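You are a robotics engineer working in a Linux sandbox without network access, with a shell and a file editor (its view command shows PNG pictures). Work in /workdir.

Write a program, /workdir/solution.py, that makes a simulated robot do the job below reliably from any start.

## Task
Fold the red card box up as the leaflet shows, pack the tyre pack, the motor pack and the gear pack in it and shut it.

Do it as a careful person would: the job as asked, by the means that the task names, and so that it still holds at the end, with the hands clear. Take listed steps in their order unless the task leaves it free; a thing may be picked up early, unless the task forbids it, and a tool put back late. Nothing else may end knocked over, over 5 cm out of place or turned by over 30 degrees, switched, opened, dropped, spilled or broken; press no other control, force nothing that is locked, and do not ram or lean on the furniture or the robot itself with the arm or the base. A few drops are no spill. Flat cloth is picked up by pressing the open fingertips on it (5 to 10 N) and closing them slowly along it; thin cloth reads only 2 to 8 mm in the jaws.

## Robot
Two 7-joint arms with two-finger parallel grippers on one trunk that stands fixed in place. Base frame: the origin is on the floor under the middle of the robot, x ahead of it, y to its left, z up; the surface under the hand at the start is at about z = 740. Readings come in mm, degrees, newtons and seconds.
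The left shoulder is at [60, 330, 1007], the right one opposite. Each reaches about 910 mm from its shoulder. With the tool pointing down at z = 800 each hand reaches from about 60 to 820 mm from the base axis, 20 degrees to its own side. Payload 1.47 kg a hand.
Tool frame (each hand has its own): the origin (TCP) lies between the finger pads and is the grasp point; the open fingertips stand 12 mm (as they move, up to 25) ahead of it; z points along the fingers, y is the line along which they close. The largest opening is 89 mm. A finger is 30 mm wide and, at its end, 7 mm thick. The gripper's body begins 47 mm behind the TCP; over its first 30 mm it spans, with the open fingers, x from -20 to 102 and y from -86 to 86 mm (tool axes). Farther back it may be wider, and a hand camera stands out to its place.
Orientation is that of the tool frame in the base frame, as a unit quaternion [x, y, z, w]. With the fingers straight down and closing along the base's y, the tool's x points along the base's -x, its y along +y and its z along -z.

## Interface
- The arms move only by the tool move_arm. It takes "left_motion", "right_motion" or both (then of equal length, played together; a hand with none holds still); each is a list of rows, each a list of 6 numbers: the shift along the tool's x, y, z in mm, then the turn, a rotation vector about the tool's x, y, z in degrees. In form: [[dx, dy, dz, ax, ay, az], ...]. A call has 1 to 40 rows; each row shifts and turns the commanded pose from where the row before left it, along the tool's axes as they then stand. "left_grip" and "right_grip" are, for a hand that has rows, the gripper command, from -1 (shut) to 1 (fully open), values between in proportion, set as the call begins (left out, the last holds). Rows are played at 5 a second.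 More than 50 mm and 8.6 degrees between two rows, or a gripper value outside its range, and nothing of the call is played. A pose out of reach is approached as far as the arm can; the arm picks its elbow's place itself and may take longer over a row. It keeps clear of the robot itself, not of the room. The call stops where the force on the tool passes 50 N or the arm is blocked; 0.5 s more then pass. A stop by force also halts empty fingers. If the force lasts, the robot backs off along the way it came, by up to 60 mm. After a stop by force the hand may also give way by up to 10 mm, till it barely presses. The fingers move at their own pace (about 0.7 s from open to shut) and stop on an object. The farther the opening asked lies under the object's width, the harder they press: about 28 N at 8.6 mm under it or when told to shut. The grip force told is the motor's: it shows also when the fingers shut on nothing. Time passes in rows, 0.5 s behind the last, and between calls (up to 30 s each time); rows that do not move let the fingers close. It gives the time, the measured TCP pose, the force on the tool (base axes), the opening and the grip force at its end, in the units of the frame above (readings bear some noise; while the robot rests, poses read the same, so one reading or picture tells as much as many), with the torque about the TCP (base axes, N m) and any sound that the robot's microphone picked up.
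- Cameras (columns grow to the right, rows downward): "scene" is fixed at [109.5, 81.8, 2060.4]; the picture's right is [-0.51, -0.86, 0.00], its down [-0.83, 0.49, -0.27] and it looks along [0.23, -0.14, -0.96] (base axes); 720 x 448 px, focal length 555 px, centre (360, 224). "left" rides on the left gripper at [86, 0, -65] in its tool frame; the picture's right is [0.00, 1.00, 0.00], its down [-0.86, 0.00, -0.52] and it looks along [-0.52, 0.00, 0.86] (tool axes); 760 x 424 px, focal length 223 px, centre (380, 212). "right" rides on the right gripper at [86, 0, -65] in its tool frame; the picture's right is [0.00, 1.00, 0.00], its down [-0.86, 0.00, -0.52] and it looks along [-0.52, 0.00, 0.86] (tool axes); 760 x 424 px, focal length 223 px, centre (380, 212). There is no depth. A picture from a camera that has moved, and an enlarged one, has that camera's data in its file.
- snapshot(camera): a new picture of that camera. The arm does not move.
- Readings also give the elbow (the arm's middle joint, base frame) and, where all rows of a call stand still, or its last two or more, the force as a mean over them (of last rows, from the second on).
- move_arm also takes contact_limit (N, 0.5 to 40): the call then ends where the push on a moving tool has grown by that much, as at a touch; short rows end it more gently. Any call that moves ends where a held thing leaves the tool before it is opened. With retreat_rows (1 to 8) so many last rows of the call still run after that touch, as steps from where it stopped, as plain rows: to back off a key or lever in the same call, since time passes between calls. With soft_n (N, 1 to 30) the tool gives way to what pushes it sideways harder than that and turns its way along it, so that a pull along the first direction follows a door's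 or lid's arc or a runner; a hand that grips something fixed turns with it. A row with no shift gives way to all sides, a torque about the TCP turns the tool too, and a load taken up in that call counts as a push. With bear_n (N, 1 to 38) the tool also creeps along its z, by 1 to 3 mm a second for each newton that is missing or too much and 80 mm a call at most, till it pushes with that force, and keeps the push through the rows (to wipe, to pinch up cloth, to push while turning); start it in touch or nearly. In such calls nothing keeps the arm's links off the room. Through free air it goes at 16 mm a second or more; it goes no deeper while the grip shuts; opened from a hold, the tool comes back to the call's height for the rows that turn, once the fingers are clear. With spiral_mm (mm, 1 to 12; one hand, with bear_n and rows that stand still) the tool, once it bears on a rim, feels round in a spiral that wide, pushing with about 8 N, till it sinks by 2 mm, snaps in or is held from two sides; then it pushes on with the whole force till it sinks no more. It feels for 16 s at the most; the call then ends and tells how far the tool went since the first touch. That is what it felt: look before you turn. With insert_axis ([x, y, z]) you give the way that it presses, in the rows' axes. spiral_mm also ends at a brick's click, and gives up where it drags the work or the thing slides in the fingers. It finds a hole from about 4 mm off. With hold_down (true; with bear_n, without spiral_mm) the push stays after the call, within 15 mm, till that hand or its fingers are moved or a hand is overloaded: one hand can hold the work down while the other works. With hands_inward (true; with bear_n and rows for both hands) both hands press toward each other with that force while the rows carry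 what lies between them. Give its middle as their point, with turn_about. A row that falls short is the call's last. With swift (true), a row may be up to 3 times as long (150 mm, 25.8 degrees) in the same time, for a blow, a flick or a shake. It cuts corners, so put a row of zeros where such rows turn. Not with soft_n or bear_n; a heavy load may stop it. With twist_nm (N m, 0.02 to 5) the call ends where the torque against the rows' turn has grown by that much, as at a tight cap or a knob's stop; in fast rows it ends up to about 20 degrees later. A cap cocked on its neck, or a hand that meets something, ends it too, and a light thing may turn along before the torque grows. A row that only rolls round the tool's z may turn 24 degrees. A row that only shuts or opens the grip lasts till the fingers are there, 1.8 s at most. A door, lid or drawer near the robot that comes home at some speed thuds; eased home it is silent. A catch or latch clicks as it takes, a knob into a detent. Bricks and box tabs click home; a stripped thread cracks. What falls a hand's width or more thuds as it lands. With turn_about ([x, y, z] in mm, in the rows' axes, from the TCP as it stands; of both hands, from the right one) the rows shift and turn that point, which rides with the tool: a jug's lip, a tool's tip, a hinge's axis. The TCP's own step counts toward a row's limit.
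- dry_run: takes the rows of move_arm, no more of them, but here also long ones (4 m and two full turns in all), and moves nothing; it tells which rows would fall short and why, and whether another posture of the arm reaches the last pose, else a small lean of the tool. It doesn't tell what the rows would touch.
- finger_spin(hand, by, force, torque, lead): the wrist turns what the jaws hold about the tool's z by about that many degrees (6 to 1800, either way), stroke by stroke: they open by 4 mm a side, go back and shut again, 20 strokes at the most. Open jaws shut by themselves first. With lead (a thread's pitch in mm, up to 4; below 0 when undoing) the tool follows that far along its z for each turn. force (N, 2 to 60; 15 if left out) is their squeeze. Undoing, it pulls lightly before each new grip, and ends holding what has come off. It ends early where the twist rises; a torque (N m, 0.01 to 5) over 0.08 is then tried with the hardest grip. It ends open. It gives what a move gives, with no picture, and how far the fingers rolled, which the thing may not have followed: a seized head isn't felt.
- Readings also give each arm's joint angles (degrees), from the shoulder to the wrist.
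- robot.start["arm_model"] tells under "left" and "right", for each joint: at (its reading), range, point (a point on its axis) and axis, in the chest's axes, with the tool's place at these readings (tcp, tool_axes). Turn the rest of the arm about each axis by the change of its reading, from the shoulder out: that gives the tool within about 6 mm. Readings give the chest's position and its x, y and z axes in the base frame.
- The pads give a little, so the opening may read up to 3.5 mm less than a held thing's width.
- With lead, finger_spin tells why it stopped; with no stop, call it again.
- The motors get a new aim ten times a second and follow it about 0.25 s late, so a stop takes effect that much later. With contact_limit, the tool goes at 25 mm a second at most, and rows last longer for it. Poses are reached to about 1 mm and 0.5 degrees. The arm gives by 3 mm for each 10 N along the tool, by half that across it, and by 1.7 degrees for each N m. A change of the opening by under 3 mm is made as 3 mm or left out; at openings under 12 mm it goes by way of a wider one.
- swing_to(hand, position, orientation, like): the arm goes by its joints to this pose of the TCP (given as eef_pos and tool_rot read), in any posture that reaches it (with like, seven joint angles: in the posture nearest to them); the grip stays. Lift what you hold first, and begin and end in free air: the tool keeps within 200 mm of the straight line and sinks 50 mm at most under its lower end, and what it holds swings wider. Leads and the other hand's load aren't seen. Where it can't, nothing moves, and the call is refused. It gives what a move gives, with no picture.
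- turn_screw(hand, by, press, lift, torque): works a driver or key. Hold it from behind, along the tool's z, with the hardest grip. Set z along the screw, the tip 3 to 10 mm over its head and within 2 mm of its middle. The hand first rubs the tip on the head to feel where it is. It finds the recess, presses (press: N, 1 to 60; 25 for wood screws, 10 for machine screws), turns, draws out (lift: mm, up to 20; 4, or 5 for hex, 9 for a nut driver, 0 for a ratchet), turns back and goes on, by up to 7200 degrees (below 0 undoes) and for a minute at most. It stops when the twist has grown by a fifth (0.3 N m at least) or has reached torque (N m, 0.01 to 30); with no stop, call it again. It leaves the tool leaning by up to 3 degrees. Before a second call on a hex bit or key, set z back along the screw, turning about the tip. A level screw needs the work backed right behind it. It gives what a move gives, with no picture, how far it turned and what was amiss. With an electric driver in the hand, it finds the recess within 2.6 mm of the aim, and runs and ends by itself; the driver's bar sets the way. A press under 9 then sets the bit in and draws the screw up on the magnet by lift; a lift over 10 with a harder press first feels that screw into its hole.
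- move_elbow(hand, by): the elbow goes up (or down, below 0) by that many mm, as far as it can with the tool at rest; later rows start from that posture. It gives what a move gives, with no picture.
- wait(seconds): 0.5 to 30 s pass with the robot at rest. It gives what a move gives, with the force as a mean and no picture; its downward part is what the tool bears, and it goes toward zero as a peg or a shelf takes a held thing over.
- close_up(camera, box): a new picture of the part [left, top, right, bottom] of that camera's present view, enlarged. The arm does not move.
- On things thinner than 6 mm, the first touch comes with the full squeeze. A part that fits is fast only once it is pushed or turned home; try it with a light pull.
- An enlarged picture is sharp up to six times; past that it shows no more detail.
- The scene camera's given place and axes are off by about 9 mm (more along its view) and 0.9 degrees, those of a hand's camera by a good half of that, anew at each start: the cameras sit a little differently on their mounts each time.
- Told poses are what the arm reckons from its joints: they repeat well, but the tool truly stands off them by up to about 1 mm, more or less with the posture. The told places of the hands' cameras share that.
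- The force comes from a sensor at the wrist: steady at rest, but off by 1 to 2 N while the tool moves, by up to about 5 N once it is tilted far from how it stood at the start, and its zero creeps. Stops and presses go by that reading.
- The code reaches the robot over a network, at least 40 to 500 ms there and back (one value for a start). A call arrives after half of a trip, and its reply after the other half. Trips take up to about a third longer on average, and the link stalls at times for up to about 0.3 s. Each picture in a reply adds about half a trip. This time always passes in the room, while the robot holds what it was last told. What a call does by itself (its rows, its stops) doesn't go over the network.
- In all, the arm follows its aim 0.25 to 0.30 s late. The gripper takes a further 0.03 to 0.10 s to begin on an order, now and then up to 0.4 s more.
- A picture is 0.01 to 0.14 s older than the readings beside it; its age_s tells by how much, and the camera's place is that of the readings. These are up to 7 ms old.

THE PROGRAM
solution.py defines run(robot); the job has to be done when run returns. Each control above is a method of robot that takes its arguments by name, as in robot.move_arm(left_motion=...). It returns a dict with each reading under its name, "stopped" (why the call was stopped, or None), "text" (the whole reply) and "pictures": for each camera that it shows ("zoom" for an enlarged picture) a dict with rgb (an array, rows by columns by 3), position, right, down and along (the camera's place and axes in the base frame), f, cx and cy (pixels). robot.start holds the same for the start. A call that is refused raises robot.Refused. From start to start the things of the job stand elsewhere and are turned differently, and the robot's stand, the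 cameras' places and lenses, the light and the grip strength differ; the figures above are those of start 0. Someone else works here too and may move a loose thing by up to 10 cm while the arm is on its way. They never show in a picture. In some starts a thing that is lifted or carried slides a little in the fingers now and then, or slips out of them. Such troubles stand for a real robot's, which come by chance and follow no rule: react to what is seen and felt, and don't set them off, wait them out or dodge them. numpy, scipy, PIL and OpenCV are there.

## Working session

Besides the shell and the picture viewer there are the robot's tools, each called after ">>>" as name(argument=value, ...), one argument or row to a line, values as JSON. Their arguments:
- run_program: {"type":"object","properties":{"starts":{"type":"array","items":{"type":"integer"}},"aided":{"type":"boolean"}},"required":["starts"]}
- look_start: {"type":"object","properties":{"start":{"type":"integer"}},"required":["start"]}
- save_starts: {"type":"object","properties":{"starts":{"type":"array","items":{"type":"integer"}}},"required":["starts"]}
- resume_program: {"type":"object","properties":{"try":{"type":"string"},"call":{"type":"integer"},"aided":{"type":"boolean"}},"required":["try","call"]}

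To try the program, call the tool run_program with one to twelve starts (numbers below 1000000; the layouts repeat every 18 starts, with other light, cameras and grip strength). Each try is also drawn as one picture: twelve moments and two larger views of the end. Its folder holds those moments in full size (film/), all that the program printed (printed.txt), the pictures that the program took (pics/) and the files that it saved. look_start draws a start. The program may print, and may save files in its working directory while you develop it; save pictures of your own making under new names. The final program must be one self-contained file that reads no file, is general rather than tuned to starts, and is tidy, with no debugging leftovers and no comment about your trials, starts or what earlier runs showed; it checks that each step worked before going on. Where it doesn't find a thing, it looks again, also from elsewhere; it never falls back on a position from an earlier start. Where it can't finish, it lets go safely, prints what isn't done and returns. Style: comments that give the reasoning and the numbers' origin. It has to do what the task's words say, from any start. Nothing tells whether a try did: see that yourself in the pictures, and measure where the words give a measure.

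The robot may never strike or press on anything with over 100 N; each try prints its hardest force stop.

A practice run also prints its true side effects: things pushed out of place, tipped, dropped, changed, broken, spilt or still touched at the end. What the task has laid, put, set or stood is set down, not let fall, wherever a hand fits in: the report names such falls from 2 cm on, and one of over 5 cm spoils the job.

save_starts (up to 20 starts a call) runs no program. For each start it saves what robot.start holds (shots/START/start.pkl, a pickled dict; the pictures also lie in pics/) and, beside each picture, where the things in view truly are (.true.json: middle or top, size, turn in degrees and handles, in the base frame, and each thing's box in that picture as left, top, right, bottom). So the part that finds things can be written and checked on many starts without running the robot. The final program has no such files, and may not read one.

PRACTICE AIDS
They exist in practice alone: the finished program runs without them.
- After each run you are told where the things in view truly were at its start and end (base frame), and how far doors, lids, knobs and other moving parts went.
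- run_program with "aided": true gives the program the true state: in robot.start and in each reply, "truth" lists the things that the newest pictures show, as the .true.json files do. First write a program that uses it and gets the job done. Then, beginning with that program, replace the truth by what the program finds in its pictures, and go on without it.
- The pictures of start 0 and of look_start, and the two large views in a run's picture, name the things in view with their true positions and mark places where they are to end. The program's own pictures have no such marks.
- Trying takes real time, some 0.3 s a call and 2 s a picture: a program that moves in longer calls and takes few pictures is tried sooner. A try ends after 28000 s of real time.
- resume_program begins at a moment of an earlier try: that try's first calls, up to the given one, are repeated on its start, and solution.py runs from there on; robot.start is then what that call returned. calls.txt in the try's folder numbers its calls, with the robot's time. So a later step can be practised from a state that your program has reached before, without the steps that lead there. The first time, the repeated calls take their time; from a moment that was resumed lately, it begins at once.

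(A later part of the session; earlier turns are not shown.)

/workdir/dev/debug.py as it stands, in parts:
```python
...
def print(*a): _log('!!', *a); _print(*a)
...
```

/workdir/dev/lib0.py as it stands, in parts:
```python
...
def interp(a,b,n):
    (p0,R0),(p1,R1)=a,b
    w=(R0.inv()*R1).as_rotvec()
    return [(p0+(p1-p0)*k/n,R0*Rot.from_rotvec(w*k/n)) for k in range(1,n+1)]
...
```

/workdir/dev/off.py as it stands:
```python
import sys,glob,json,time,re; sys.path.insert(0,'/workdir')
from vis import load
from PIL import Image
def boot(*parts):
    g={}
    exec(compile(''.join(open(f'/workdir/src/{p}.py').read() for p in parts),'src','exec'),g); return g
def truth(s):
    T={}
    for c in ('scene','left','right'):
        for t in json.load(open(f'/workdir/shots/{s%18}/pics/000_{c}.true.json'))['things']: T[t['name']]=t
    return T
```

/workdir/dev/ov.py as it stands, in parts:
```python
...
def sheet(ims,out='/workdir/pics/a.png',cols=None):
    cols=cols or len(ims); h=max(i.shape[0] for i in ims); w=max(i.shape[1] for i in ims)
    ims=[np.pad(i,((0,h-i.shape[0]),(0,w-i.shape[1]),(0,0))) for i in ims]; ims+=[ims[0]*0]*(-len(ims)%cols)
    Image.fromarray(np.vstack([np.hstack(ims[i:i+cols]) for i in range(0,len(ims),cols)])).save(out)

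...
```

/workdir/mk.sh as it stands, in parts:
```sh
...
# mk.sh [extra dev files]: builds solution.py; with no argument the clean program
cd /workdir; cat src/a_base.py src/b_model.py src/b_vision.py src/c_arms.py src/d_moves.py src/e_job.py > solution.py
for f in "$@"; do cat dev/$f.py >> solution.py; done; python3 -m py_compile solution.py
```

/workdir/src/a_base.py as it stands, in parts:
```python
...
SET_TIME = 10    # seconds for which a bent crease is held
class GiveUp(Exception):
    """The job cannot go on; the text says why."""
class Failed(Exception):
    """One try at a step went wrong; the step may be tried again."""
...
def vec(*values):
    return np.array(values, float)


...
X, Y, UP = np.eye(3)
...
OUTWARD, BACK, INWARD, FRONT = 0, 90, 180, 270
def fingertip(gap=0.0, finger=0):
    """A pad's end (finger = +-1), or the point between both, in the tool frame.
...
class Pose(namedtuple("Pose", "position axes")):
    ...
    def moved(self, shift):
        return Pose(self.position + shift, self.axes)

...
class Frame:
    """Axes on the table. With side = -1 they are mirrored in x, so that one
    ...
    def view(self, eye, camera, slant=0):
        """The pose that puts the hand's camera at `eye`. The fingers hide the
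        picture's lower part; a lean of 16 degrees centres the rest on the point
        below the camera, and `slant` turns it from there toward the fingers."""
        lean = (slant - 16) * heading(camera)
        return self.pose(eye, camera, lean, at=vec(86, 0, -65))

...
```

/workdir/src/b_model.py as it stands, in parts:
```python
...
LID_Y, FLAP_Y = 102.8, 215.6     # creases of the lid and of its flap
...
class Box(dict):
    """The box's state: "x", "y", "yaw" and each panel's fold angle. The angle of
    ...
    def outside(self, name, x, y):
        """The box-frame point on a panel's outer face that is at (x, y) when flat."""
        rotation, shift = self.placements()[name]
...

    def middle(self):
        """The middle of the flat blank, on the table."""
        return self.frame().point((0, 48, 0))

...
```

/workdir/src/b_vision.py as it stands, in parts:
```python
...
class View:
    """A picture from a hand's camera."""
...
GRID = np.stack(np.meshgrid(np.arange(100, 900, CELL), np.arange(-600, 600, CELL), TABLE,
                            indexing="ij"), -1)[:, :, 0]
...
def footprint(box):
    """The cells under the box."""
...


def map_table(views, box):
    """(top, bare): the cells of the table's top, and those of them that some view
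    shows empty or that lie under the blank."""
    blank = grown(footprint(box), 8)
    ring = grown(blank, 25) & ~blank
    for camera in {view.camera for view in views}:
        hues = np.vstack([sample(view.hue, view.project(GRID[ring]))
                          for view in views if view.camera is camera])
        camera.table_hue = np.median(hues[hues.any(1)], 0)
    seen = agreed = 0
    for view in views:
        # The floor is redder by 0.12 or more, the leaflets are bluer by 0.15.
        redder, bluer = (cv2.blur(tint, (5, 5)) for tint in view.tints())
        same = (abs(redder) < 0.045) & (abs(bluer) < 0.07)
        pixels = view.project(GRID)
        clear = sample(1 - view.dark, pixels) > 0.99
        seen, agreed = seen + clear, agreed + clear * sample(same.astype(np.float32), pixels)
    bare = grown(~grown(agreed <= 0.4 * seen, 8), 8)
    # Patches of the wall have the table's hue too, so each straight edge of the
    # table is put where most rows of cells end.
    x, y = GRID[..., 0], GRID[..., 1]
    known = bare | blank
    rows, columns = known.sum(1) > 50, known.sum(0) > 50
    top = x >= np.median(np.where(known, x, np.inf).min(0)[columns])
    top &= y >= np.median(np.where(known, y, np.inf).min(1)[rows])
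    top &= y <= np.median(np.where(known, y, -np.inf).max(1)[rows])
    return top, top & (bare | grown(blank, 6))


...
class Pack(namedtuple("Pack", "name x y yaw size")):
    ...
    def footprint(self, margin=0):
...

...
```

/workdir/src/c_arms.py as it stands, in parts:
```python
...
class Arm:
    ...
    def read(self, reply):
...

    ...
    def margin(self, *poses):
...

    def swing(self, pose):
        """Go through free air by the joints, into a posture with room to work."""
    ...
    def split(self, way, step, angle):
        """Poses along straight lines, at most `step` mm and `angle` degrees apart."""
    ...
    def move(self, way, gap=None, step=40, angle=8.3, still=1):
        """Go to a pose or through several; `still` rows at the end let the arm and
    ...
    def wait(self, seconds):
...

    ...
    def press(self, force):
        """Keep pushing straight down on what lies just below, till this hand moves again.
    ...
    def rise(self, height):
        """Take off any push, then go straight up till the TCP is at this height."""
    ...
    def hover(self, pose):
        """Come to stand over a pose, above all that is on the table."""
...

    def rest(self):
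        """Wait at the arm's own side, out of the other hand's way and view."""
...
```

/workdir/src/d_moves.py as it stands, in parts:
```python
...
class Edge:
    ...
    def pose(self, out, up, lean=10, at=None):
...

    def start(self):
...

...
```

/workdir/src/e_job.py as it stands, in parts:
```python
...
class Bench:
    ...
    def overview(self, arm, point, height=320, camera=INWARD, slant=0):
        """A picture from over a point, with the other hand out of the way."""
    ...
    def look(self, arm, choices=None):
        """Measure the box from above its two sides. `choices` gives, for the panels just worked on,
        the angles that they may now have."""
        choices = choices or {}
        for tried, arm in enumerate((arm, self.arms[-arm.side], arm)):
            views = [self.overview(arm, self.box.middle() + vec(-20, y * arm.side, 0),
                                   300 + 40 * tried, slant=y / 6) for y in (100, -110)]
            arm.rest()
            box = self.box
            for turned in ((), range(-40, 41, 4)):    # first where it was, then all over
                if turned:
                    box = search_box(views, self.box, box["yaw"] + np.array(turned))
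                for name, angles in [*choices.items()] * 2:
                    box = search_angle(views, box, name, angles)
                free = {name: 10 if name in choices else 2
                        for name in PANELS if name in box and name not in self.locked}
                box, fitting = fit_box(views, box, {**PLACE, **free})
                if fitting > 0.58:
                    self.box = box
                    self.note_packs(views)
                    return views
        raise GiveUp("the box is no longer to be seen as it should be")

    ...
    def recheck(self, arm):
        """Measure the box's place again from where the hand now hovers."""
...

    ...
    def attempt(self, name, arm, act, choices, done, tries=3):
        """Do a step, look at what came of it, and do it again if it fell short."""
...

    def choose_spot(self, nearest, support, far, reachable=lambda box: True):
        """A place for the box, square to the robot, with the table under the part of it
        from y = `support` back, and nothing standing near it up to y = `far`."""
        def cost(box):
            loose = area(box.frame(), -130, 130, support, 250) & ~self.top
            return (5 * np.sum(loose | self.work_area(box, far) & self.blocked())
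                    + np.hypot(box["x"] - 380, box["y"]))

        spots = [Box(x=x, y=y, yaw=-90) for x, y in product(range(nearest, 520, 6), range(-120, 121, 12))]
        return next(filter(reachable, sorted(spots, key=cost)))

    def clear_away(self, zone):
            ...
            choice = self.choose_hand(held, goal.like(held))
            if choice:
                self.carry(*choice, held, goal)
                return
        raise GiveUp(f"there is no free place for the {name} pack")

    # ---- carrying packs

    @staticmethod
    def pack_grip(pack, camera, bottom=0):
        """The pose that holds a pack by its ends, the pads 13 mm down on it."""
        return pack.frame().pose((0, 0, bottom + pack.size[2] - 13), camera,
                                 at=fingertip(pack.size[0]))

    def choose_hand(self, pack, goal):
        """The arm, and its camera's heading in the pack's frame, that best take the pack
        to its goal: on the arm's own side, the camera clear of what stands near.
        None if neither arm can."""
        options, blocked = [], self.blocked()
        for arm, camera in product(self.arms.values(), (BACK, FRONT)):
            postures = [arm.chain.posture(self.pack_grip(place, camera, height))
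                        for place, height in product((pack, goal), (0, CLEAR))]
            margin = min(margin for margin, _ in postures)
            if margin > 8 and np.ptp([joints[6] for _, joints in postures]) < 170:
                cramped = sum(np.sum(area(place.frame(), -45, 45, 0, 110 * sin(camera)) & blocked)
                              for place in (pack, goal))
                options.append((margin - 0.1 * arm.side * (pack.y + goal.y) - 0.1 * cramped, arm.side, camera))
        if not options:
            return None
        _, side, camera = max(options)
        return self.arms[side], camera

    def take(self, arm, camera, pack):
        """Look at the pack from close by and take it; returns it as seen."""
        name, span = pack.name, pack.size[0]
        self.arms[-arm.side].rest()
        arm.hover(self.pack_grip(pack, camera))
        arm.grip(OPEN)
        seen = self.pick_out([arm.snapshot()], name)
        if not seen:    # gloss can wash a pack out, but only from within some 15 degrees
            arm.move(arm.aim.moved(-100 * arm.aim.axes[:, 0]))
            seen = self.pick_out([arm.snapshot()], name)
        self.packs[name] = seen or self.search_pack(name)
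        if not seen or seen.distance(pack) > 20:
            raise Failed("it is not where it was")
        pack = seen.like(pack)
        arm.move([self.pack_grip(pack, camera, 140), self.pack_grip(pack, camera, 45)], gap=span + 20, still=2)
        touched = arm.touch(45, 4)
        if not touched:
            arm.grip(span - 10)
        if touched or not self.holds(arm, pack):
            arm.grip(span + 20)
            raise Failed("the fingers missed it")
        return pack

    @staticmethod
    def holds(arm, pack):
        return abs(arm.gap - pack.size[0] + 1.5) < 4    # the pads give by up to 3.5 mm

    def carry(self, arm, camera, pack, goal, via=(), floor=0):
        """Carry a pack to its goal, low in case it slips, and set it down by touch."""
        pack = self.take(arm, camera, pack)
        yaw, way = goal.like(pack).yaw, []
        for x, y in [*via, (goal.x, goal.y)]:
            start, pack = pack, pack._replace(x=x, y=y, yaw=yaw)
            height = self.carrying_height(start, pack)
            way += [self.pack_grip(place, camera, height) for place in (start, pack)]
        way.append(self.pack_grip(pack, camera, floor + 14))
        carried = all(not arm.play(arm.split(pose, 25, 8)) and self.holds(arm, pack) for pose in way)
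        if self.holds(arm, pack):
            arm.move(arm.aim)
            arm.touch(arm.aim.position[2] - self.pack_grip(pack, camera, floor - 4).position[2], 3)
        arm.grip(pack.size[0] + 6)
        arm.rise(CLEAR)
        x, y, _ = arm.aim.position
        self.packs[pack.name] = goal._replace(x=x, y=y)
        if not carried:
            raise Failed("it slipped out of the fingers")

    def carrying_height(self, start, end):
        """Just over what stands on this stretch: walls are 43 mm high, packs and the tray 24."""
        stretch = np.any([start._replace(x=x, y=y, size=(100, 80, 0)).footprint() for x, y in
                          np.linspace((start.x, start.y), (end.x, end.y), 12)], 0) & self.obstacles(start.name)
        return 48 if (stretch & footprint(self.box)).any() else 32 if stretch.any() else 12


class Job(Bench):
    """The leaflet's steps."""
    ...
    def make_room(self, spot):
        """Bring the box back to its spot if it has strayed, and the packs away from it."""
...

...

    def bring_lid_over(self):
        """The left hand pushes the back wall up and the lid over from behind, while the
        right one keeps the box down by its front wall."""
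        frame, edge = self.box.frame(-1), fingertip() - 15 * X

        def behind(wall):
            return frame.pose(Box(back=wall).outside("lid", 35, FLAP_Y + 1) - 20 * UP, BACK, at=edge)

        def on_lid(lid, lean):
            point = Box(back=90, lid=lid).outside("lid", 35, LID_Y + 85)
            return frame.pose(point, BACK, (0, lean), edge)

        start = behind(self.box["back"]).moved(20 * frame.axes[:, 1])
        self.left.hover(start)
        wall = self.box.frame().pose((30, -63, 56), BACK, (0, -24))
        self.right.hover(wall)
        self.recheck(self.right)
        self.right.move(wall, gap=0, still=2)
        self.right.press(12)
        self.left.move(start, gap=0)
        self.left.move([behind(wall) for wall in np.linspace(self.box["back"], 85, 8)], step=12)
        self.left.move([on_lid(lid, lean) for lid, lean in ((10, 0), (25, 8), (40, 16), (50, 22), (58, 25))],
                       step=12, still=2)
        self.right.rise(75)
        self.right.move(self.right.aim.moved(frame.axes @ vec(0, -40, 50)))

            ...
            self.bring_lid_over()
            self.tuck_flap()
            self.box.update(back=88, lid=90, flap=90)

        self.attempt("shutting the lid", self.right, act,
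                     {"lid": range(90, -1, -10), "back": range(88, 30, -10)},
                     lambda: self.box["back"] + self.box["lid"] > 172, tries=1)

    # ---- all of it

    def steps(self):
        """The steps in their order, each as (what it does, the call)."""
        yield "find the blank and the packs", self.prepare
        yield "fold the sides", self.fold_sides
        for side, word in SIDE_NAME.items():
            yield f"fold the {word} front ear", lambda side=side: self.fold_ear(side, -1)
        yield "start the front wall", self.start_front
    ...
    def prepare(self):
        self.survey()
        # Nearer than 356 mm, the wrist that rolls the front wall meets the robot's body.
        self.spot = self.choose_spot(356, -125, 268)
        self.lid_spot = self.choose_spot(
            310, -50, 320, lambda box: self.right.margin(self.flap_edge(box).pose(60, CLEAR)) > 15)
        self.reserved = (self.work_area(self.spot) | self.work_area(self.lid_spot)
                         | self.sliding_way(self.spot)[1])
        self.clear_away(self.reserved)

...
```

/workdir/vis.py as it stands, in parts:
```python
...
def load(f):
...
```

```bash
cd /workdir; awk '$1>=338 && $1<=350' runs/045_start32/trace.txt | cut -c1-200; echo; awk '$1>=280 && $1<=300' runs/045_start22/trace.txt | cut -c1-200; cat > dev/t10.py <<'EOF'
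import sys
from ov import *
import pickle
run=sys.argv[1]; s=int(run.split('start')[1])%18
class R: start=pickle.load(open(f'/workdir/shots/{s}/start.pkl','rb'))
J=Job(R); F=iter([f for f in sorted(glob.glob(f'/workdir/runs/{run}/pics/*.png')) if '/000_' not in f]); o=[]; VS=[]
def ovw(arm,*a): VS.append(View(load(next(F)),arm.camera)); return VS[-1]
J.overview=ovw
def carry(arm,cam,pk,goal): name=pk.name; o.append('%s:%s%.0f'%(name[0]+"x"*(pk.size[0]<pk.size[1]),arm.hand[0],np.hypot(goal.x-J.packs[name].x,goal.y-J.packs[name].y))); J.packs[name]=goal
J.carry=carry
J.prepare(); print(J.spot,J.lid_spot,o)
im=np.dstack([J.top*90+footprint(J.box)*100,J.bare*100+J.reserved*60,np.any([p.footprint() for p in J.packs.values()],0)*255]).astype('u1')[::-1,::-1]
im=cv2.resize(im,None,fx=2,fy=2,interpolation=cv2.INTER_NEAREST)
sheet([im]+[cv2.resize(v.rgb.astype('u1'),None,fx=.75,fy=.75) for v in VS[:3]],cols=2)
EOF
cd dev; python3 t10.py 045_start33
```

```text
338 swing r R[592.1 -29.5 190.4] F[0.1 0.6 0.3] g88.8
339 swing l L[482. 9.5 189.7] F[0.6 0. -0.3] g0.0
340 move_ l L[482. 9.8 31.3] F[0.4 0.1 -0.4] g0.0
341 move_ l L[482.1 9.6 23.3] F[-13.5 9. 37.8] g0.0
342 move_ l L[481.7 9.8 23.4] F[-0.5 0.4 35. ] g0.0 recabo=(365, -4, -91, 39) back=39
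344 move_ r L[481.7 9.9 23.3] F[-0.9 0.7 34.8] g0.0 R[590.8 -28.4 33.1] F[0. 0.5 0.3] g34.0
345 move_ r L[481.7 9.9 23.3] F[-0.3 0.4 34.9] g0.0 R[590.5 -28.7 28.4] F[0.2 0.5 0.1] g34.0 flap=46 STOP
346 move_ r L[481.7 9.9 23.3] F[-0.7 0.4 34.8] g0.0 R[590.4 -28.6 28.3] F[0.6 0.4 0.9] g34.0
347 move_ r L[481.7 9.9 23.3] F[-0.3 0.5 34.6] g0.0 R[578.9 -28. 28. ] F[1.6 -0.1 2.9] g34.0
348 move_ r L[481.7 9.9 23.3] F[-0.5 0.5 34.9] g0.0 R[572. -27.8 28.3] F[1.5 -0.1 2.1] g34.0 flap=49
349 move_ r L[481.7 9.8 23.3] F[-0.6 0.5 34.6] g0.0 R[567.3 -28.1 28.1] F[3.1 -0.2 3.4] g34.4 flap=57
350 move_ r L[481.7 9.8 23.3] F[-0.6 0.6 34.9] g0.0 R[561.9 -28.2 28.1] F[3.1 -0.4 3. ] g34.4 flap=67

281 move_ r L[449.3 16.2 23.8] F[-0.6 0.1 34.4] g0.0 R[559.5 -21.4 32.8] F[-0.9 0. 0.1] g33.6 recabo=(334, 0, -90, 42)
282 move_ r L[449.3 16.2 23.7] F[-0.6 -0.1 34.3] g0.0 R[559.4 -20.7 28.2] F[-0.9 -0.1 -0.1] g33.6 STOP
283 move_ r L[449.3 16.2 23.7] F[-0.4 0.1 34.3] g0.0 R[560.3 -21.2 28.1] F[-1.4 0.8 2.9] g33.6
284 move_ r L[449.3 16.2 23.7] F[-0.9 0.1 34.6] g0.0 R[551.9 -22.8 28.3] F[6.5 0.6 0.1] g35.3
285 move_ r L[449.2 16.1 23.7] F[-0.9 0.1 34.7] g0.0 R[551.4 -22.9 28.8] F[9.4 1. 0. ] g35.7 flap=1
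286 move_ r L[449.1 16.3 23.6] F[-1.1 0.1 34.7] g0.0 R[541.5 -23.3 50.9] F[7.3 -0.1 2.1] g35.3 recabo=(333, 0, -91, 42) flap=44
287 move_ r L[449.1 16.3 23.6] F[-1.2 0.2 34.7] g0.0 R[559.6 -21.9 33.2] F[-0.7 -0.1 0.2] g33.6 flap=19
288 move_ r L[449.1 16.3 23.6] F[-0.9 0.1 34.6] g0.0 R[560. -22. 28.1] F[-1.4 -0.9 2.5] g33.6
289 move_ r L[449.1 16.3 23.6] F[-1.1 0.2 34.7] g0.0 R[549.4 -22.2 28.2] F[3.9 0.1 1.2] g34.9
290 move_ r L[449.1 16.3 23.6] F[-1.3 0.1 34.7] g0.0 R[548.1 -22.2 29.6] F[7.7 0.3 1.9] g35.7 flap=22
291 move_ r L[449.1 16.3 23.6] F[-1.2 0.3 34.8] g0.0 R[547.7 -22.3 30.4] F[9.2 0.9 2.4] g35.7 flap=23
292 move_ r L[449. 16.3 23.6] F[-1. 0.2 34.8] g0.0 R[535.6 -21.9 46.4] F[4.3 -0.2 0.6] g34.9 flap=60
293 move_ r L[449. 16.3 23.6] F[-1.1 0.2 34.6] g0.0 R[517.6 -22.2 50.1] F[3.5 -0.9 2.1] g34.9 flap=98
294 move_ r L[449. 16.3 23.6] F[-1.1 0.1 34.5] g0.0 R[580.6 -21.8 71.7] F[-0.7 -0.1 -0.1] g33.6 recabo=(333, 1, -91, 42) flap=49 Lwi=1
295 move_ r L[449. 16.3 23.6] F[-1. 0.3 34.4] g0.0 R[581.1 -21.8 190.2] F[-0.8 -0.6 0.1] g33.6
296 move_ l L[442.3 21.2 33.9] F[0.6 -0.2 -0.7] g0.0 recabo=(331, 4, -91, 42)
297 move_ l L[442.4 21.4 190.1] F[0.9 -0.1 -0.9] g0.0 recabo=(331, 5, -91, 42)
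298 swing l L[340. 380. 284.3] F[0.5 -0.3 -0.7] g0.0
299 swing r R[346.6 13.4 235.2] F[-0.4 -0.3 -0.2] g33.6
300 move_ r R[346.8 13.3 236. ] F[-0.3 -0.2 0.1] g88.4
{'x': 512, 'y': -36, 'yaw': -90} {'x': 334, 'y': 60, 'yaw': -90} ['t:l350']
```

View /workdir/pics/a.png

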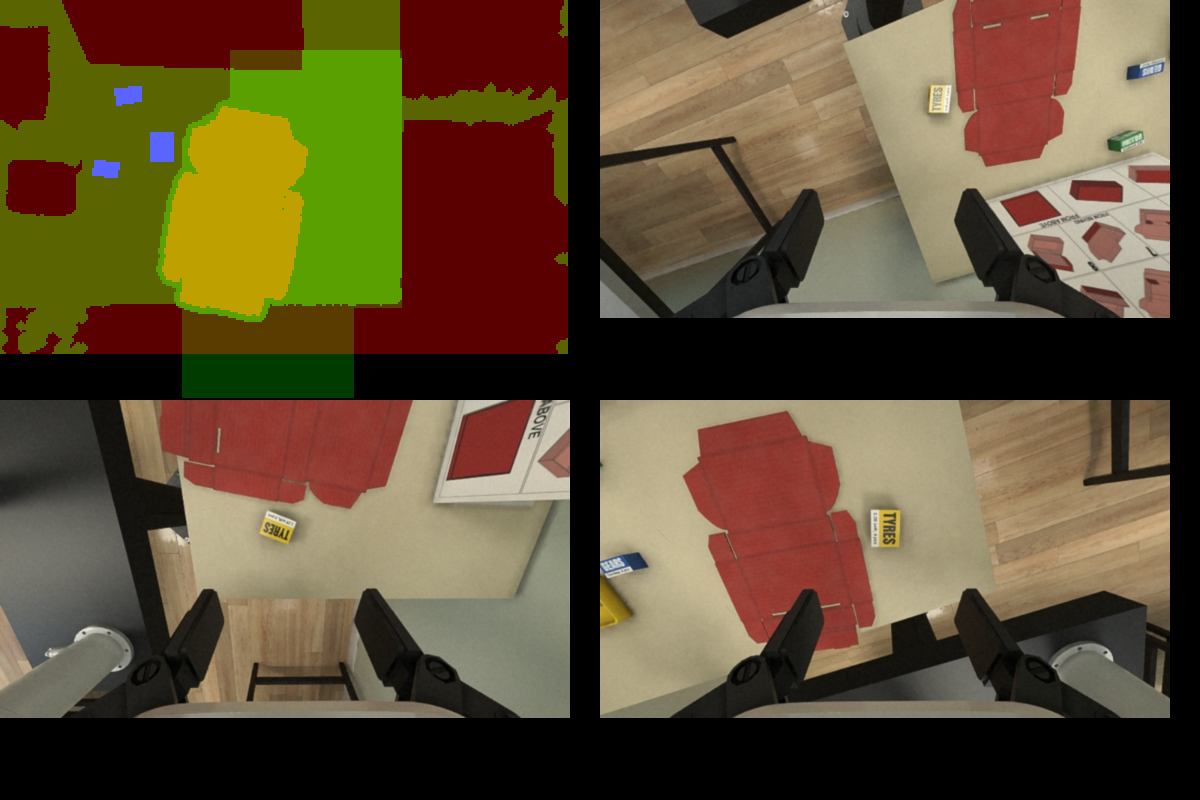

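```bash
cd /workdir; sed -n 52,68p runs/045_start32/log.txt | cut -c1-200; awk '$1>=303 && $1<=337' runs/045_start32/trace.txt | cut -c1-200
```

```text
[265]   press right [-0.1  1.  25.4] z 30.1
[266]   recheck q0.75 382 -1 270 err [0.3 0.7 0. ]
[284]   look q0.74 380 -3 271 err [-1.  -0.   0.6] fron=89 top=80 inne=99 Rsi=92 Rfrea=86(90) Rbaea=86 Lsi=88 Lfrea=86(90) Lbaea=86
[284] == fold the back wall
[286]   recheck q0.74 379 -4 270 err [-1.6 -0.5  0.2]
[301]   look q0.84 356 -11 270 err [-0.3  0.2 -0.1] floo=45 fron=89 top=80 inne=99 back=-0 Rsi=92 Rfrea=84(90) Rbaea=86 Lsi=90 Lfrea=83(90) Lbaea=86
[301] == fold the flap
[306]   press left [-0.2  0.7 36.8] z 23.3
[307]   recheck q0.70 355 -9 269 err [-1.2  0.3  0.4]
[337]   look q0.85 351 -4 269 err [-0.1 -0.3 -0. ] floo=41 fron=89 top=80 inne=99 back=0 flap=20(51) Rsi=91 Rfrea=84(90) Rbaea=86 Lsi=88 Lfrea=83(90) Lbaea=86
[342]   press left [-0.5  0.4 35. ] z 23.4
[343]     poor fit 0.57 349 -4 269 err [-2.2 -0.6  0.1]
[343]   recheck q0.57 349 -4 269 err [-2.2 -0.6  0.1]
[359]     stop stopped in row 5 (left hand): the force on the tool passed its limit at 50 N (the readings
[370]   look q0.86 346 -2 268 err [0.1 0.7 0.3] floo=38 fron=89 top=80 inne=99 back=-0 flap=49(52) Rsi=90 Rfrea=84(90) Rbaea=86 Lsi=88 Lfrea=84(90) Lbaea=86
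[370] == fold the right wing
[375]   press left [-0.7 -0.2 35.3] z 23.8
303 swing l L[487.2 4.6 189.7] F[0.4 0.1 -0.2] g88.8
304 move_ l L[486.4 4.7 30.6] F[0.7 0.1 0.1] g0.0 recabo=(373, -10, -91, 44) back=44 Rbaea=86
305 move_ l L[487.3 5.1 23.3] F[-13.3 9.8 36.6] g0.0
306 move_ l L[486.8 5.4 23.3] F[-0.2 0.7 36.8] g0.0 recabo=(372, -10, -91, 42) back=42
308 move_ r L[486.8 5.4 23.3] F[-0.4 0.4 36.3] g0.0 R[596.7 -31.9 33.6] F[0.2 0.6 0.1] g33.6 recabo=(371, -10, -91, 42)
309 move_ r L[486.8 5.4 23.3] F[-0.3 0.4 36.3] g0.0 R[596.1 -32.3 28.3] F[0.2 0.4 0.3] g33.6 STOP
310 move_ r L[486.8 5.4 23.3] F[-0.4 0.5 36.3] g0.0 R[596.5 -31.1 28.2] F[-0.6 0.3 1.9] g33.2
311 move_ r L[486.8 5.4 23.3] F[-0.9 0.6 36.8] g0.0 R[589.2 -32.3 29.5] F[9.8 1.3 -0.3] g35.6 flap=2
312 move_ r L[486.8 5.4 23.3] F[-0.8 0.4 36.5] g0.0 R[574.6 -30.9 49.3] F[0.1 0.5 0.4] g33.6 flap=16
313 move_ r L[486.8 5.4 23.3] F[-0.6 0.4 36.3] g0.0 R[596.4 -31.3 32.6] F[0. 0.5 0.4] g33.6
314 move_ r L[486.8 5.4 23.3] F[-0.5 0.5 36.4] g0.0 R[596.6 -31.5 28.3] F[0.3 0.4 1.6] g33.6
315 move_ r L[486.8 5.4 23.3] F[-0.7 0.5 36.6] g0.0 R[587.6 -32. 29.3] F[6.9 1.1 1.4] g34.8 flap=18
316 move_ r L[486.8 5.4 23.3] F[-0.9 0.3 36.6] g0.0 R[586.7 -31.9 31. ] F[9.1 1.9 2.8] g35.6 flap=21
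317 move_ r L[486.6 5.6 23.4] F[-0.9 0.6 36.9] g0.0 R[586. -32. 32.1] F[10.8 2. 3.1] g35.6 flap=24
318 move_ r L[486.6 5.6 23.4] F[-1. 0.7 36.7] g0.0 R[573.6 -32.1 48. ] F[4.5 0.3 0.4] g34.4 flap=60
319 move_ r L[486.6 5.6 23.4] F[-1. 0.8 37.1] g0.0 R[596.8 -31.5 33.4] F[0.2 0.7 0.8] g33.6 flap=28
320 move_ r L[486.6 5.6 23.4] F[-0.8 0.5 36.4] g0.0 R[596.9 -31.2 28.2] F[-0.3 0.7 1.6] g33.6
321 move_ r L[486.6 5.6 23.4] F[-0.7 0.5 36.4] g0.0 R[584.5 -32. 28.6] F[3.9 0.9 1.9] g34.4 flap=30
322 move_ r L[486.6 5.6 23.4] F[-0.7 0.6 36.5] g0.0 R[581.2 -31.7 30.5] F[6.5 0.7 3.3] g34.8 flap=38
323 move_ r L[486.6 5.6 23.4] F[-0.9 0.5 36.5] g0.0 R[576.7 -32.2 30.3] F[6.3 -0.2 2.8] g34.8 flap=48
324 move_ r L[486.6 5.6 23.4] F[-0.9 0.6 36.5] g0.0 R[570.8 -32. 29.8] F[5.9 0.4 2.7] g34.8 flap=60
325 move_ r L[486.6 5.6 23.4] F[-1.2 0.7 36.7] g0.0 R[560.7 -32.3 34.1] F[4.7 0.6 -4. ] g34.4 flap=79
326 move_ r L[486.3 5.8 23.4] F[-0.2 0.3 34.5] g0.0 R[554.4 -32.6 48.3] F[5.1 -0.3 -1.8] g34.8 flap=101 Lwi=1
327 move_ r L[486.3 5.8 23.4] F[0.2 0.3 34.1] g0.0 R[617.6 -31.6 71.5] F[0.2 0.2 0.6] g33.6 flap=51
328 move_ r L[486.3 5.8 23.4] F[0.2 0.4 34.2] g0.0 R[618.2 -31.3 189.5] F[0.1 0.3 0.4] g33.6
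329 move_ l L[478.3 11.2 31. ] F[0.7 -0.1 0.2] g0.0 recabo=(366, -4, -91, 41) back=41
330 move_ l L[479.2 11. 190.7] F[0.4 0.2 0. ] g0.0
331 swing l L[339.7 379.8 284.2] F[-0.2 -0.1 -0.1] g0.0
332 swing r R[382.9 3.1 235.7] F[0.1 0.9 0.8] g33.6
333 move_ r R[383.3 3.2 235.7] F[0.3 1.1 0.8] g88.8
335 swing r R[383.2 -154.5 197.3] F[0.5 0.8 0.1] g88.8
337 swing r R[340.1 -379.8 284.3] F[0.3 0.7 0.7] g88.8
```

```bash
cd /workdir; cp -r src /tmp/src_v1; python3 - <<'EOF'
import re
p='src/b_vision.py'; s=open(p).read()
a=s.index("    # Patches of the wall have the table's hue too"); b=s.index("    return top, top & (bare")
s=s[:a]+'''    # Patches of the wall have the table's hue too. So the top is taken as the rectangle
    # round the blank that holds the most bare cells and the fewest others.
    score = np.where(bare | blank, 1, -np.sign(seen))
    row, column = np.argwhere(blank).mean(0).astype(int)
    near, far, right, left = row - 20, row + 20, column - 20, column + 20
    for _ in range(3):
        across = score[near:far].sum(0)
        right = column - np.argmax(np.cumsum(across[column::-1]))
        left = column + np.argmax(np.cumsum(across[column:])) + 1
        along = score[:, right:left].sum(1)
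        near = row - np.argmax(np.cumsum(along[row::-1]))
        far = row + np.argmax(np.cumsum(along[row:])) + 1
    top = np.zeros_like(bare)
    top[near:, right:left] = True    # at the far side, the leaflet hides the edge
'''+s[b:]
open(p,'w').write(s)
EOF
cat > dev/t11.py <<'EOF'
import sys
from ov import *
import pickle
from multiprocessing import Pool
def one(run):
    s=int(run.split('start')[1])%18
    class R: start=pickle.load(open(f'/workdir/shots/{s}/start.pkl','rb'))
    J=Job(R); F=iter([f for f in sorted(glob.glob(f'/workdir/runs/{run}/pics/*.png')) if '/000_' not in f]); o=[]
    J.overview=lambda arm,*a: View(load(next(F)),arm.camera)
    def carry(arm,cam,pk,goal): name=pk.name; o.append('%s:%s%.0f'%(name[0]+"x"*(pk.size[0]<pk.size[1]),arm.hand[0],np.hypot(goal.x-J.packs[name].x,goal.y-J.packs[name].y))); J.packs[name]=goal
    J.carry=carry
    try: J.prepare()
    except Exception as e: o.append(repr(e))
    g=GRID[J.top]
    print(run,s,'edge',g[:,0].min(),g[:,1].min(),g[:,1].max(),list(J.spot.values())[:2],list(J.lid_spot.values())[:2],o,flush=True)
    return np.dstack([J.top*90+footprint(J.box)*100,J.bare*100+J.reserved*60,np.any([p.footprint() for p in J.packs.values()],0)*255]).astype('u1')[::-1,::-1]
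runs=[r.split('/')[-1] for a in sys.argv[1:] for r in sorted(glob.glob(f'/workdir/runs/{a}*'))]
sheet(Pool(4).map(one,runs),cols=5)
EOF
cd dev; nproc; time python3 t11.py 036_ 045_
```

```text
2
036_start0 0 edge 292.0 -404.0 596.0 [416, 0] [370, 0] ['m:l34', 'g:l44']
036_start2 2 edge 164.0 -304.0 596.0 [380, 0] [328, -24] ['t:r56']
036_start10 10 edge 184.0 -304.0 596.0 [380, 0] [352, 0] ['t:r52']
036_start4 4 edge 184.0 -252.0 596.0 [368, -12] [316, -12] ['t:r356']
036_start5 5 edge 288.0 -252.0 596.0 [416, 0] [370, 0] ['t:r18']
036_start11 11 edge 292.0 -252.0 596.0 [416, 0] [370, 0] ['t:r109']
036_start1 1 edge 292.0 -304.0 596.0 [416, 0] [370, 0] ['g:l75']
036_start3 3 edge 340.0 -300.0 596.0 [464, 0] [388, -36] ['t:r76', 'g:l38']
036_start6 6 edge 288.0 -252.0 596.0 [416, 0] [370, 0] ['t:r29']
045_start19 1 edge 292.0 -304.0 596.0 [416, 0] [370, 0] ['g:l75']
036_start7 7 edge 292.0 -256.0 596.0 [416, 0] [370, 0] ['t:r67']
036_start8 8 edge 340.0 -304.0 596.0 [464, 0] [388, -36] ['m:l14']
045_start20 2 edge 180.0 -300.0 596.0 [380, 0] [328, 0] ['t:r30']
045_start25 7 edge 292.0 -252.0 596.0 [416, 0] [370, 0] ['t:r67']
045_start21 3 edge 340.0 -304.0 596.0 [464, 0] [388, -36] ['t:r75', 'g:l40']
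036_start9 9 edge 172.0 -352.0 596.0 [380, 0] [340, 0] ['m:r59', 'g:l40']
045_start32 14 edge 240.0 -304.0 596.0 [380, 0] [352, -12] ['m:r108', 'g:l24']
045_start22 4 edge 164.0 -252.0 596.0 [380, -120] [328, -120] ['t:r354']
045_start26 8 edge 344.0 -300.0 596.0 [470, 0] [394, -60] ['t:r209', 'm:l17']
045_start33 15 edge 288.0 -204.0 596.0 [416, 0] [370, 0] ['t:l350']
real	2m6.872s
user	2m35.163s
sys	0m0.731s
```

View /workdir/pics/a.png

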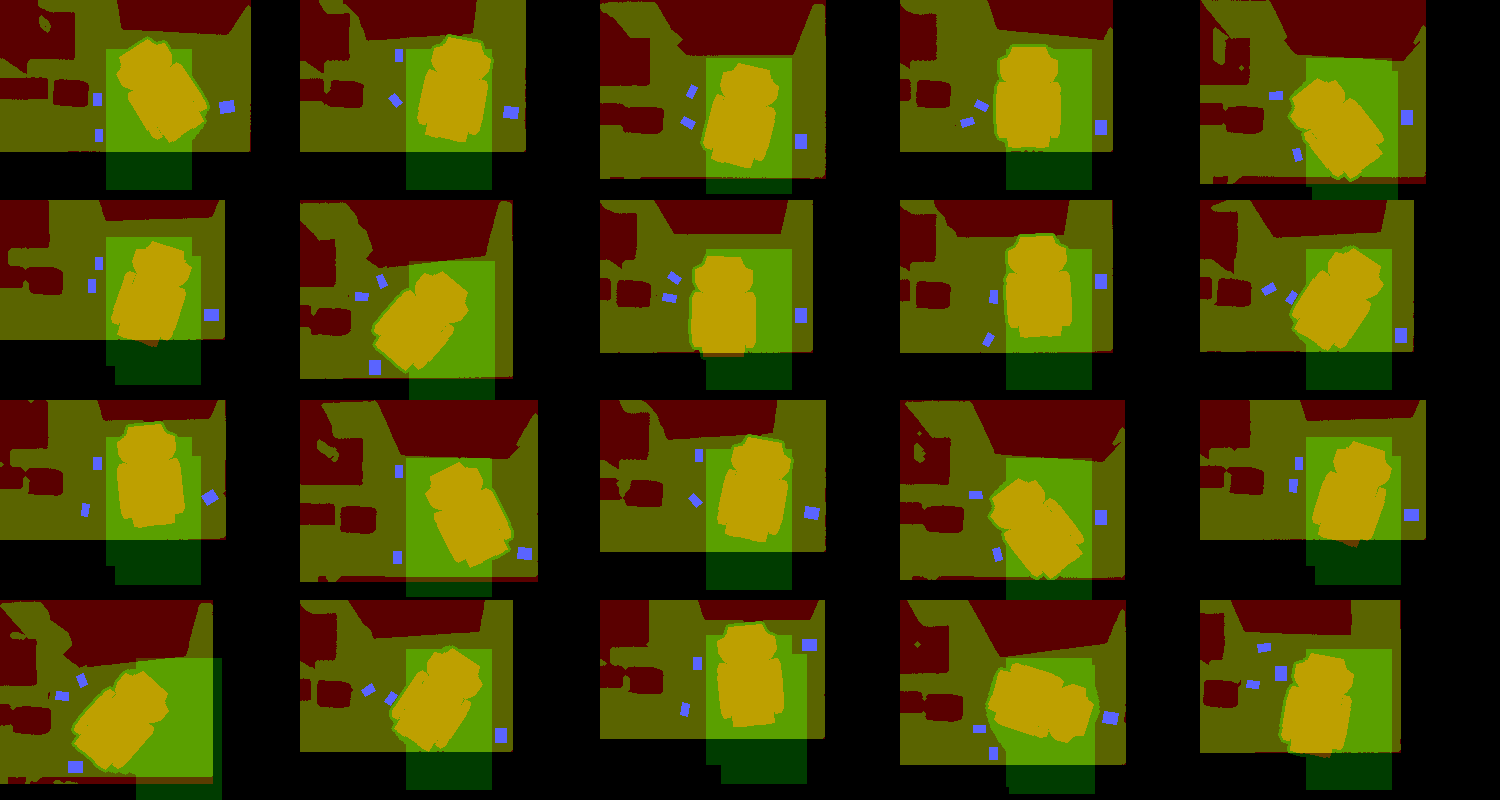

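```bash
cd /workdir; sed -i 's/score = np.where(bare | blank, 1, -np.sign(seen))/score = np.where(bare | blank, 1, -1)/' src/b_vision.py; cd dev; python3 t11.py 036_start2 036_start4 036_start9 045_start22 045_start20 045_start33; cd ..; grep -a -h "took\|put \|!!" runs/04[3-5]*/log.txt | grep -a -B1 -A2 '!!' | cut -c1-150 | head -60; grep -a -h -A1 "^\[[0-9]*\]   look.*lid=[6-9]" runs/04[3-5]*/log.txt | grep -a -o "q0.[0-9]*\|back=[^ ]*\| lid=[^ ]*" | tr '\n' ' '
```

```text
036_start4 4 edge 188.0 -252.0 596.0 [368, -12] [316, -12] ['t:r356']
045_start22 4 edge 192.0 -252.0 596.0 [368, 0] [316, 0] ['t:r154']
036_start2 2 edge 192.0 -304.0 596.0 [380, 0] [334, 24] ['t:r32', 'g:r17']
036_start9 9 edge 192.0 -352.0 596.0 [380, 0] [340, 0] ['m:r59', 'g:l40']
045_start20 2 edge 192.0 -300.0 596.0 [380, 0] [328, 0] ['t:r30']
045_start33 15 edge 288.0 -204.0 596.0 [416, 0] [370, 0] ['t:l350']
[385] == put the tyre pack in
[390] !! packing the tyre pack: it is not where it was
[402] !! packing the tyre pack: it is not where it was
[415]   took tyre right gap 55.2 [ 435.7 -207.5  180.4] err [-0.3 -0.5 -0.6]
[419]   put tyre [418.6 -41.9 359.8] true ([419.0, -41.0, 754.0], 0.0, 0)
[427] == put the motor pack in
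[435] !! packing the motor pack: the fingers missed it
[450]   took motor left gap 50.0 [443.  326.   83.6] err [-3.   1.   0.6]
[454]   put motor [419.    5.2 359.8] true ([419.0, 2.0, 755.0], -1.0, 0)
--
[468]   took gear left gap 48.0 [586.6 299.4  52.9] err [-0.4 -0.6 -0.1]
[480] !! packing the gear pack: it slipped out of the fingers
[493]   took gear left gap 48.0 [418.5 142.9   0.8] err [ 0.5 -0.1 -0.2]
[497]   put gear [419.3  47.4 359.9] true ([419.0, 47.0, 753.0], 180.0, 0)
--
[416] == put the motor pack in
[417] !! packing the motor pack: the right arm cannot swing there: it found no way there; nothing moved
[423] !! packing the motor pack: the right arm cannot swing there: it found no way there; nothing moved
[429] !! packing the motor pack: the right arm cannot swing there: it found no way there; nothing moved
[435] !! packing the motor pack: the right arm cannot swing there: it found no way there; nothing moved
[440] !! Stopped: the motor pack could not be put in. Not done: put the motor pack in, put the gear pack in, shut the lid.
[21]   took tyre right gap 55.2 [ 568.7 -179.1  157.7] err [-0.3  0.9  0.7]
[28]   put tyre [ 572. -208.    0.] true ([572.0, -208.0, 751.0], 0.0, 0)
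--
[392] == put the tyre pack in
[399] !! packing the tyre pack: the fingers missed it
[409] !! packing the tyre pack: it is not where it was
[420]   took tyre right gap 55.2 [ 531.6 -251.3   85.2] err [-1.4 -0.3  0.2]
[431]   put tyre [415.3 -40.  360.1] true ([415.0, -40.0, 754.0], -180.0, 0)
--
[448]   put gear [369.6  48.2 360.4] true ([370.0, 52.0, 753.0], 180.0, 0)
[493] !! Stopped: shutting the lid did not work. Not done: shut the lid.
[22] !! setting the tyre pack aside: the fingers missed it
[28] !! setting the tyre pack aside: it is not where it was
[390] == put the tyre pack in
[396]   took tyre right gap 55.2 [ 427.4 -212.6   45.5] err [ 1.4 -2.6 -0.5]
--
[419]   took motor left gap 50.5 [536.4 321.4 121.4] err [-0.6 -0.6  1.4]
[423] !! packing the motor pack: it slipped out of the fingers
[435]   took motor left gap 50.0 [506.1 295.8 141.2] err [0.1 0.8 0.2]
[446]   put motor [418.1   6.  360.1] true ([418.0, 4.0, 755.0], 0.0, 0)
--
[458]   took gear left gap 48.0 [503.5 232.5 147.4] err [-0.5 -0.5 -0.6]
[462] !! packing the gear pack: it slipped out of the fingers
[474]   took gear left gap 48.5 [446.7 221.3 171.7] err [-0.3 -0.7  0.7]
[485]   put gear [417.8  47.8 360.2] true ([419.0, 48.0, 753.0], -1.0, 0)
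--
[487]   put gear [513.9  10.4 360.3] true ([514.0, 10.0, 753.0], -180.0, 0)
[493] !! shutting the lid: the left hand cannot reach its place
[498] !! Stopped: shutting the lid did not work. Not done: shut the lid.
q0.81 back=84(87)  lid=95 q0.82 back=84(87)  lid=94 q0.78 back=85  lid=95 q0.82 back=83(87)  lid=95 q0.80 back=84(87)  lid=94 back=87  lid=93 q0.81 back=85  lid=94 back=87  lid=93 q0.80 back=85  lid=94 back=87  lid=93 q0.77 back=83  lid=82(79) q0.86 back=84(87)  lid=95 back=87  lid=93 q0.66 back=84  lid=95 back=87  lid=93 q0.81 back=84(87)  lid=94  lid=93 back=87 
```

```bash
cd /workdir; cat > dev/tuck.py <<'EOF'
import sys,re,glob
for f in [g for a in sys.argv[1:] for g in sorted(glob.glob(f'/workdir/runs/{a}*/trace.txt'))]:
    L=open(f).read().split('\n'); log=open(f.replace('trace','log')).read()
    m=re.search(r'\[(\d+)\] == shut',log)
    if not m: continue
    st={}; o=[]
    for l in L:
        if not l: continue
        for k,v in re.findall(r' (lid|flap|back)=(-?\d+)',l): st[k]=v
        r=re.search(r'R\[[^\]]*\] F\[([^\]]*)\]',l)
        if int(l.split()[0])>int(m[1]) and r and l.split()[2]=='r' and int(st['lid'])>=66 and 'swing' not in l: F=r[1].split(); o.append('%s/%s:%.0f'%(st['lid'],st['flap'],float(F[2])))
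    print(f.split('/')[-2],' '.join(o[:-2]))
EOF
python3 dev/tuck.py 043 044 045
```

```text
043_start5 68/92:2 70/99:2 72/100:1 74/100:2 76/100:2 82/91:2 93/86:6
044_start0 68/92:2 70/99:2 73/99:2 75/100:1 77/100:1 83/91:2 93/86:9
044_start6 66/78:0 68/87:0 71/94:1 73/96:0 75/97:0 76/97:0 83/91:2 93/86:9
044_start9 67/92:2 69/99:2 72/101:2 74/101:2 76/100:2 83/91:2 93/86:9
045_start19 67/91:1 69/96:1 72/96:2 74/97:2 76/96:2 83/91:2 93/86:7
045_start20 67/79:2 70/88:1 72/94:2 75/96:1 77/96:1 78/96:1 83/91:2 93/86:9
045_start21 67/92:1 69/98:2 72/98:1 74/99:1 76/99:1 82/91:2 93/86:8
045_start22 67/79:2 70/86:2 71/94:2 74/94:5 74/94:8 75/93:14 79/87:2 79/87:21 80/87:43 79/87:0
045_start25 68/91:2 70/98:2 73/98:1 74/99:1 77/100:1 83/91:2 93/86:9
045_start26 67/83:2 69/90:2 71/96:2 74/98:2 76/98:1 78/98:1 82/91:2 93/86:8
045_start32 66/83:3 68/90:3 70/94:3 73/96:3 74/97:2 76/97:3 83/91:3 93/86:8
045_start33 
```

```bash
cd /workdir; python3 - <<'EOF'
p='src/e_job.py'; s=open(p).read()
a=s.index("    def bring_lid_over(self):"); b=s.index("    # ---- all of it")
s=s[:a]+'''    @staticmethod
    def behind_lid(box, back, lid):
        """The left hand's pose against the lid's outside. While the lid still leans
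        back, only its far edge can be reached from above."""
        state = Box(back=back, lid=lid)
        if back + lid <= 90:
            point = state.outside("lid", 35, FLAP_Y + 1) - 20 * UP
        else:
            point = state.outside("lid", 35, LID_Y + 85)
        lean = np.interp(back + lid, (100, 148), (0, 25))
        return box.frame(-1).pose(point, BACK, (0, lean), fingertip() - 15 * X)

    def bring_lid_over(self):
        """The left hand pushes the back wall up and the lid over from behind, while the
        right one keeps the box down by its front wall."""
        back, lid, backward = self.box["back"], self.box["lid"], self.box.frame().axes[:, 1]
        start = self.behind_lid(self.box, back, lid).moved(20 * backward)
        self.left.hover(start)
        wall = self.box.frame().pose((30, -63, 56), BACK, (0, -24))
        self.right.hover(wall)
        self.recheck(self.right)
        if back + lid > 145:    # over already
            return
        self.right.move(wall, gap=0, still=2)
        self.right.press(12)
        self.left.move(start, gap=0)
        states = [(angle, lid) for angle in np.linspace(back, 85, 8)]
        states += [(90, angle) for angle in (10, 25, 40, 50, 58) if angle > lid]
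        self.left.move([self.behind_lid(self.box, *state) for state in states], step=12, still=2)
        self.right.rise(75)
        self.right.move(self.right.aim.moved(50 * UP - 40 * backward))

    def tuck_flap(self):
        """The right hand's front finger bends the flap in behind the front wall while
        its rear finger brings the lid down; the left hand stands behind the box."""
        frame, gap, arm = self.box.frame(), 24, self.right

        def on_flap(lid, flap):
            point = Box(back=90, lid=lid, flap=flap).outside("flap", 25, FLAP_Y + 18)
            return frame.pose(point, INWARD, (0, -43), fingertip(gap, -1))

        def on_lid(lid, lean):
            point = Box(back=90, lid=lid).outside("lid", 25, LID_Y + 98)
            return frame.pose(point, INWARD, (0, -lean), fingertip(gap, 1))

        def fence(y, z):
            return self.box.frame(-1).pose((-25, y, z), BACK, at=fingertip(70) - 15 * X)

        def goes_freely(pose):
            """The springs lift the hand by up to 2.5 N; more is the flap's edge on the wall."""
            arm.move(pose.moved(give), step=6, angle=4, still=2)
            return arm.force[2] - zero[2] < 4

        arm.swing(on_flap(58, 51).moved(50 * UP))
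        arm.move(on_flap(58, 51).moved(20 * UP), gap=gap, still=2)
        zero, give = arm.force, np.zeros(3)
        arm.move(on_flap(59, 51), step=10)
        self.left.move([self.left.aim.moved(frame.axes @ vec(0, 30, 80)), fence(95, 110), fence(85, 38)], gap=70)
        self.left.move(fence(62, 38), step=5)
        for lid, flap in ((62, 60), (64, 74), (66, 87), (68, 98)):
            goes_freely(on_flap(lid, flap))
            give += 0.7 * (on_flap(lid, flap).position - arm.pose.position)    # the arm yields to 4 or 5 N
        # The flap's edge passes the wall's top with the lid at 73 degrees, if it is bent by
        # 96 or more. It is bent no farther than need be, since that weakens its spring.
        for flap in (107, 113, 119):
            goes_freely(on_flap(69, flap))
            if all(goes_freely(on_flap(lid, flap - less)) for lid, less in ((72, 0), (75, 0), (77, 3))):
                break
        else:
            raise Failed("the flap does not go in behind the front wall")
        give[:] = 0
        if not all(goes_freely(on_lid(*state)) for state in ((78, 33), (80, 23))):
            raise Failed("the lid does not go down")
        self.left.move([fence(85, 38), fence(100, 150)])
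        self.left.rest()
        arm.move([on_lid(lid, lean) for lid, lean in ((83, 13), (86, 3), (89, 0), (92, 0))],
                 step=4, angle=4, still=2)
        arm.wait(SET_TIME)

    def shut_lid(self):
        def act():
            self.make_room(self.spot)
            self.bring_lid_over()
            self.tuck_flap()
            self.box.update(back=88, lid=90, flap=90)

        choices = {"back": range(88, 30, -8), "lid": range(90, -1, -10), "flap": range(90, 30, -10)}
        self.attempt("shutting the lid", self.right, act, choices,
                     lambda: self.box["back"] + self.box["lid"] > 173)

'''+s[b:]
s=s.replace('''        self.spot = self.choose_spot(356, -125, 268)
''','''        self.spot = self.choose_spot(
            356, -125, 268, lambda box: self.left.margin(self.behind_lid(box, 35, 0).moved(vec(20, 0, 90))) > 10)
''')
s=s.replace('''    def choose_spot(self, nearest, support, far, reachable=lambda box: True):''','''    def choose_spot(self, nearest, support, far, reachable):''')
s=s.replace('''        return next(filter(reachable, sorted(spots, key=cost)))
''','''        for spot in filter(reachable, sorted(spots, key=cost)):
            return spot
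        raise GiveUp("there is no place to work within reach")
''')
# look from over the flap
s=s.replace('''        choices = choices or {}
        for tried, arm in enumerate((arm, self.arms[-arm.side], arm)):
            views = [self.overview(arm, self.box.middle() + vec(-20, y * arm.side, 0),
''','''        choices = choices or {}
        # Seen askew, a panel's tip hides the same spot of the table at two different angles.
        centre = self.box.frame().point((0, 190 if "flap" in choices and "floor" in choices else 28, 0))
        for tried, arm in enumerate((arm, self.arms[-arm.side], arm)):
            views = [self.overview(arm, centre + y * arm.side * Y,
''')
open(p,'w').write(s)
EOF
grep -n "centre" src/e_job.py; cat > dev/t12.py <<'EOF'
from ov import *
import pickle
class R: start=pickle.load(open('/workdir/shots/3/start.pkl','rb'))
J=Job(R)
for x in (440,464,476,488,500,512):
    b=Box(x=x,y=0,yaw=-90); print(x,[round(J.left.margin(J.behind_lid(b,a,0).moved(vec(20,0,h))),1) for a in (35,41) for h in (0,90)])
for x in (340,394):
    b=Box(x=x,y=-60,yaw=-90)
    for arm in J.arms.values():
        print(x,arm.hand,[round(arm.margin(Frame(*(b.frame().point((0,190,0))+y*arm.side*Y)[:2],-90,arm.side).view((0,0,h),INWARD,y/6)),1) for y in (100,-110) for h in (300,380)])
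EOF
cd dev; python3 t12.py
```

```text
66:        centre = self.box.frame().point((0, 190 if "flap" in choices and "floor" in choices else 28, 0))
68:            views = [self.overview(arm, centre + y * arm.side * Y,
440 [25.0, 25.0, 25.0, 25.0]
464 [25.0, 25.0, 25.0, 25.0]
476 [25.0, -inf, 25.0, 25.0]
488 [25.0, -inf, 25.0, -inf]
500 [-inf, -inf, 25.0, -inf]
512 [-inf, -inf, -inf, -inf]
340 right [25.0, 25.0, 25.0, 25.0]
340 left [25.0, 25.0, 25.0, 25.0]
394 right [25.0, 25.0, 25.0, 25.0]
394 left [25.0, -inf, 25.0, 25.0]
```

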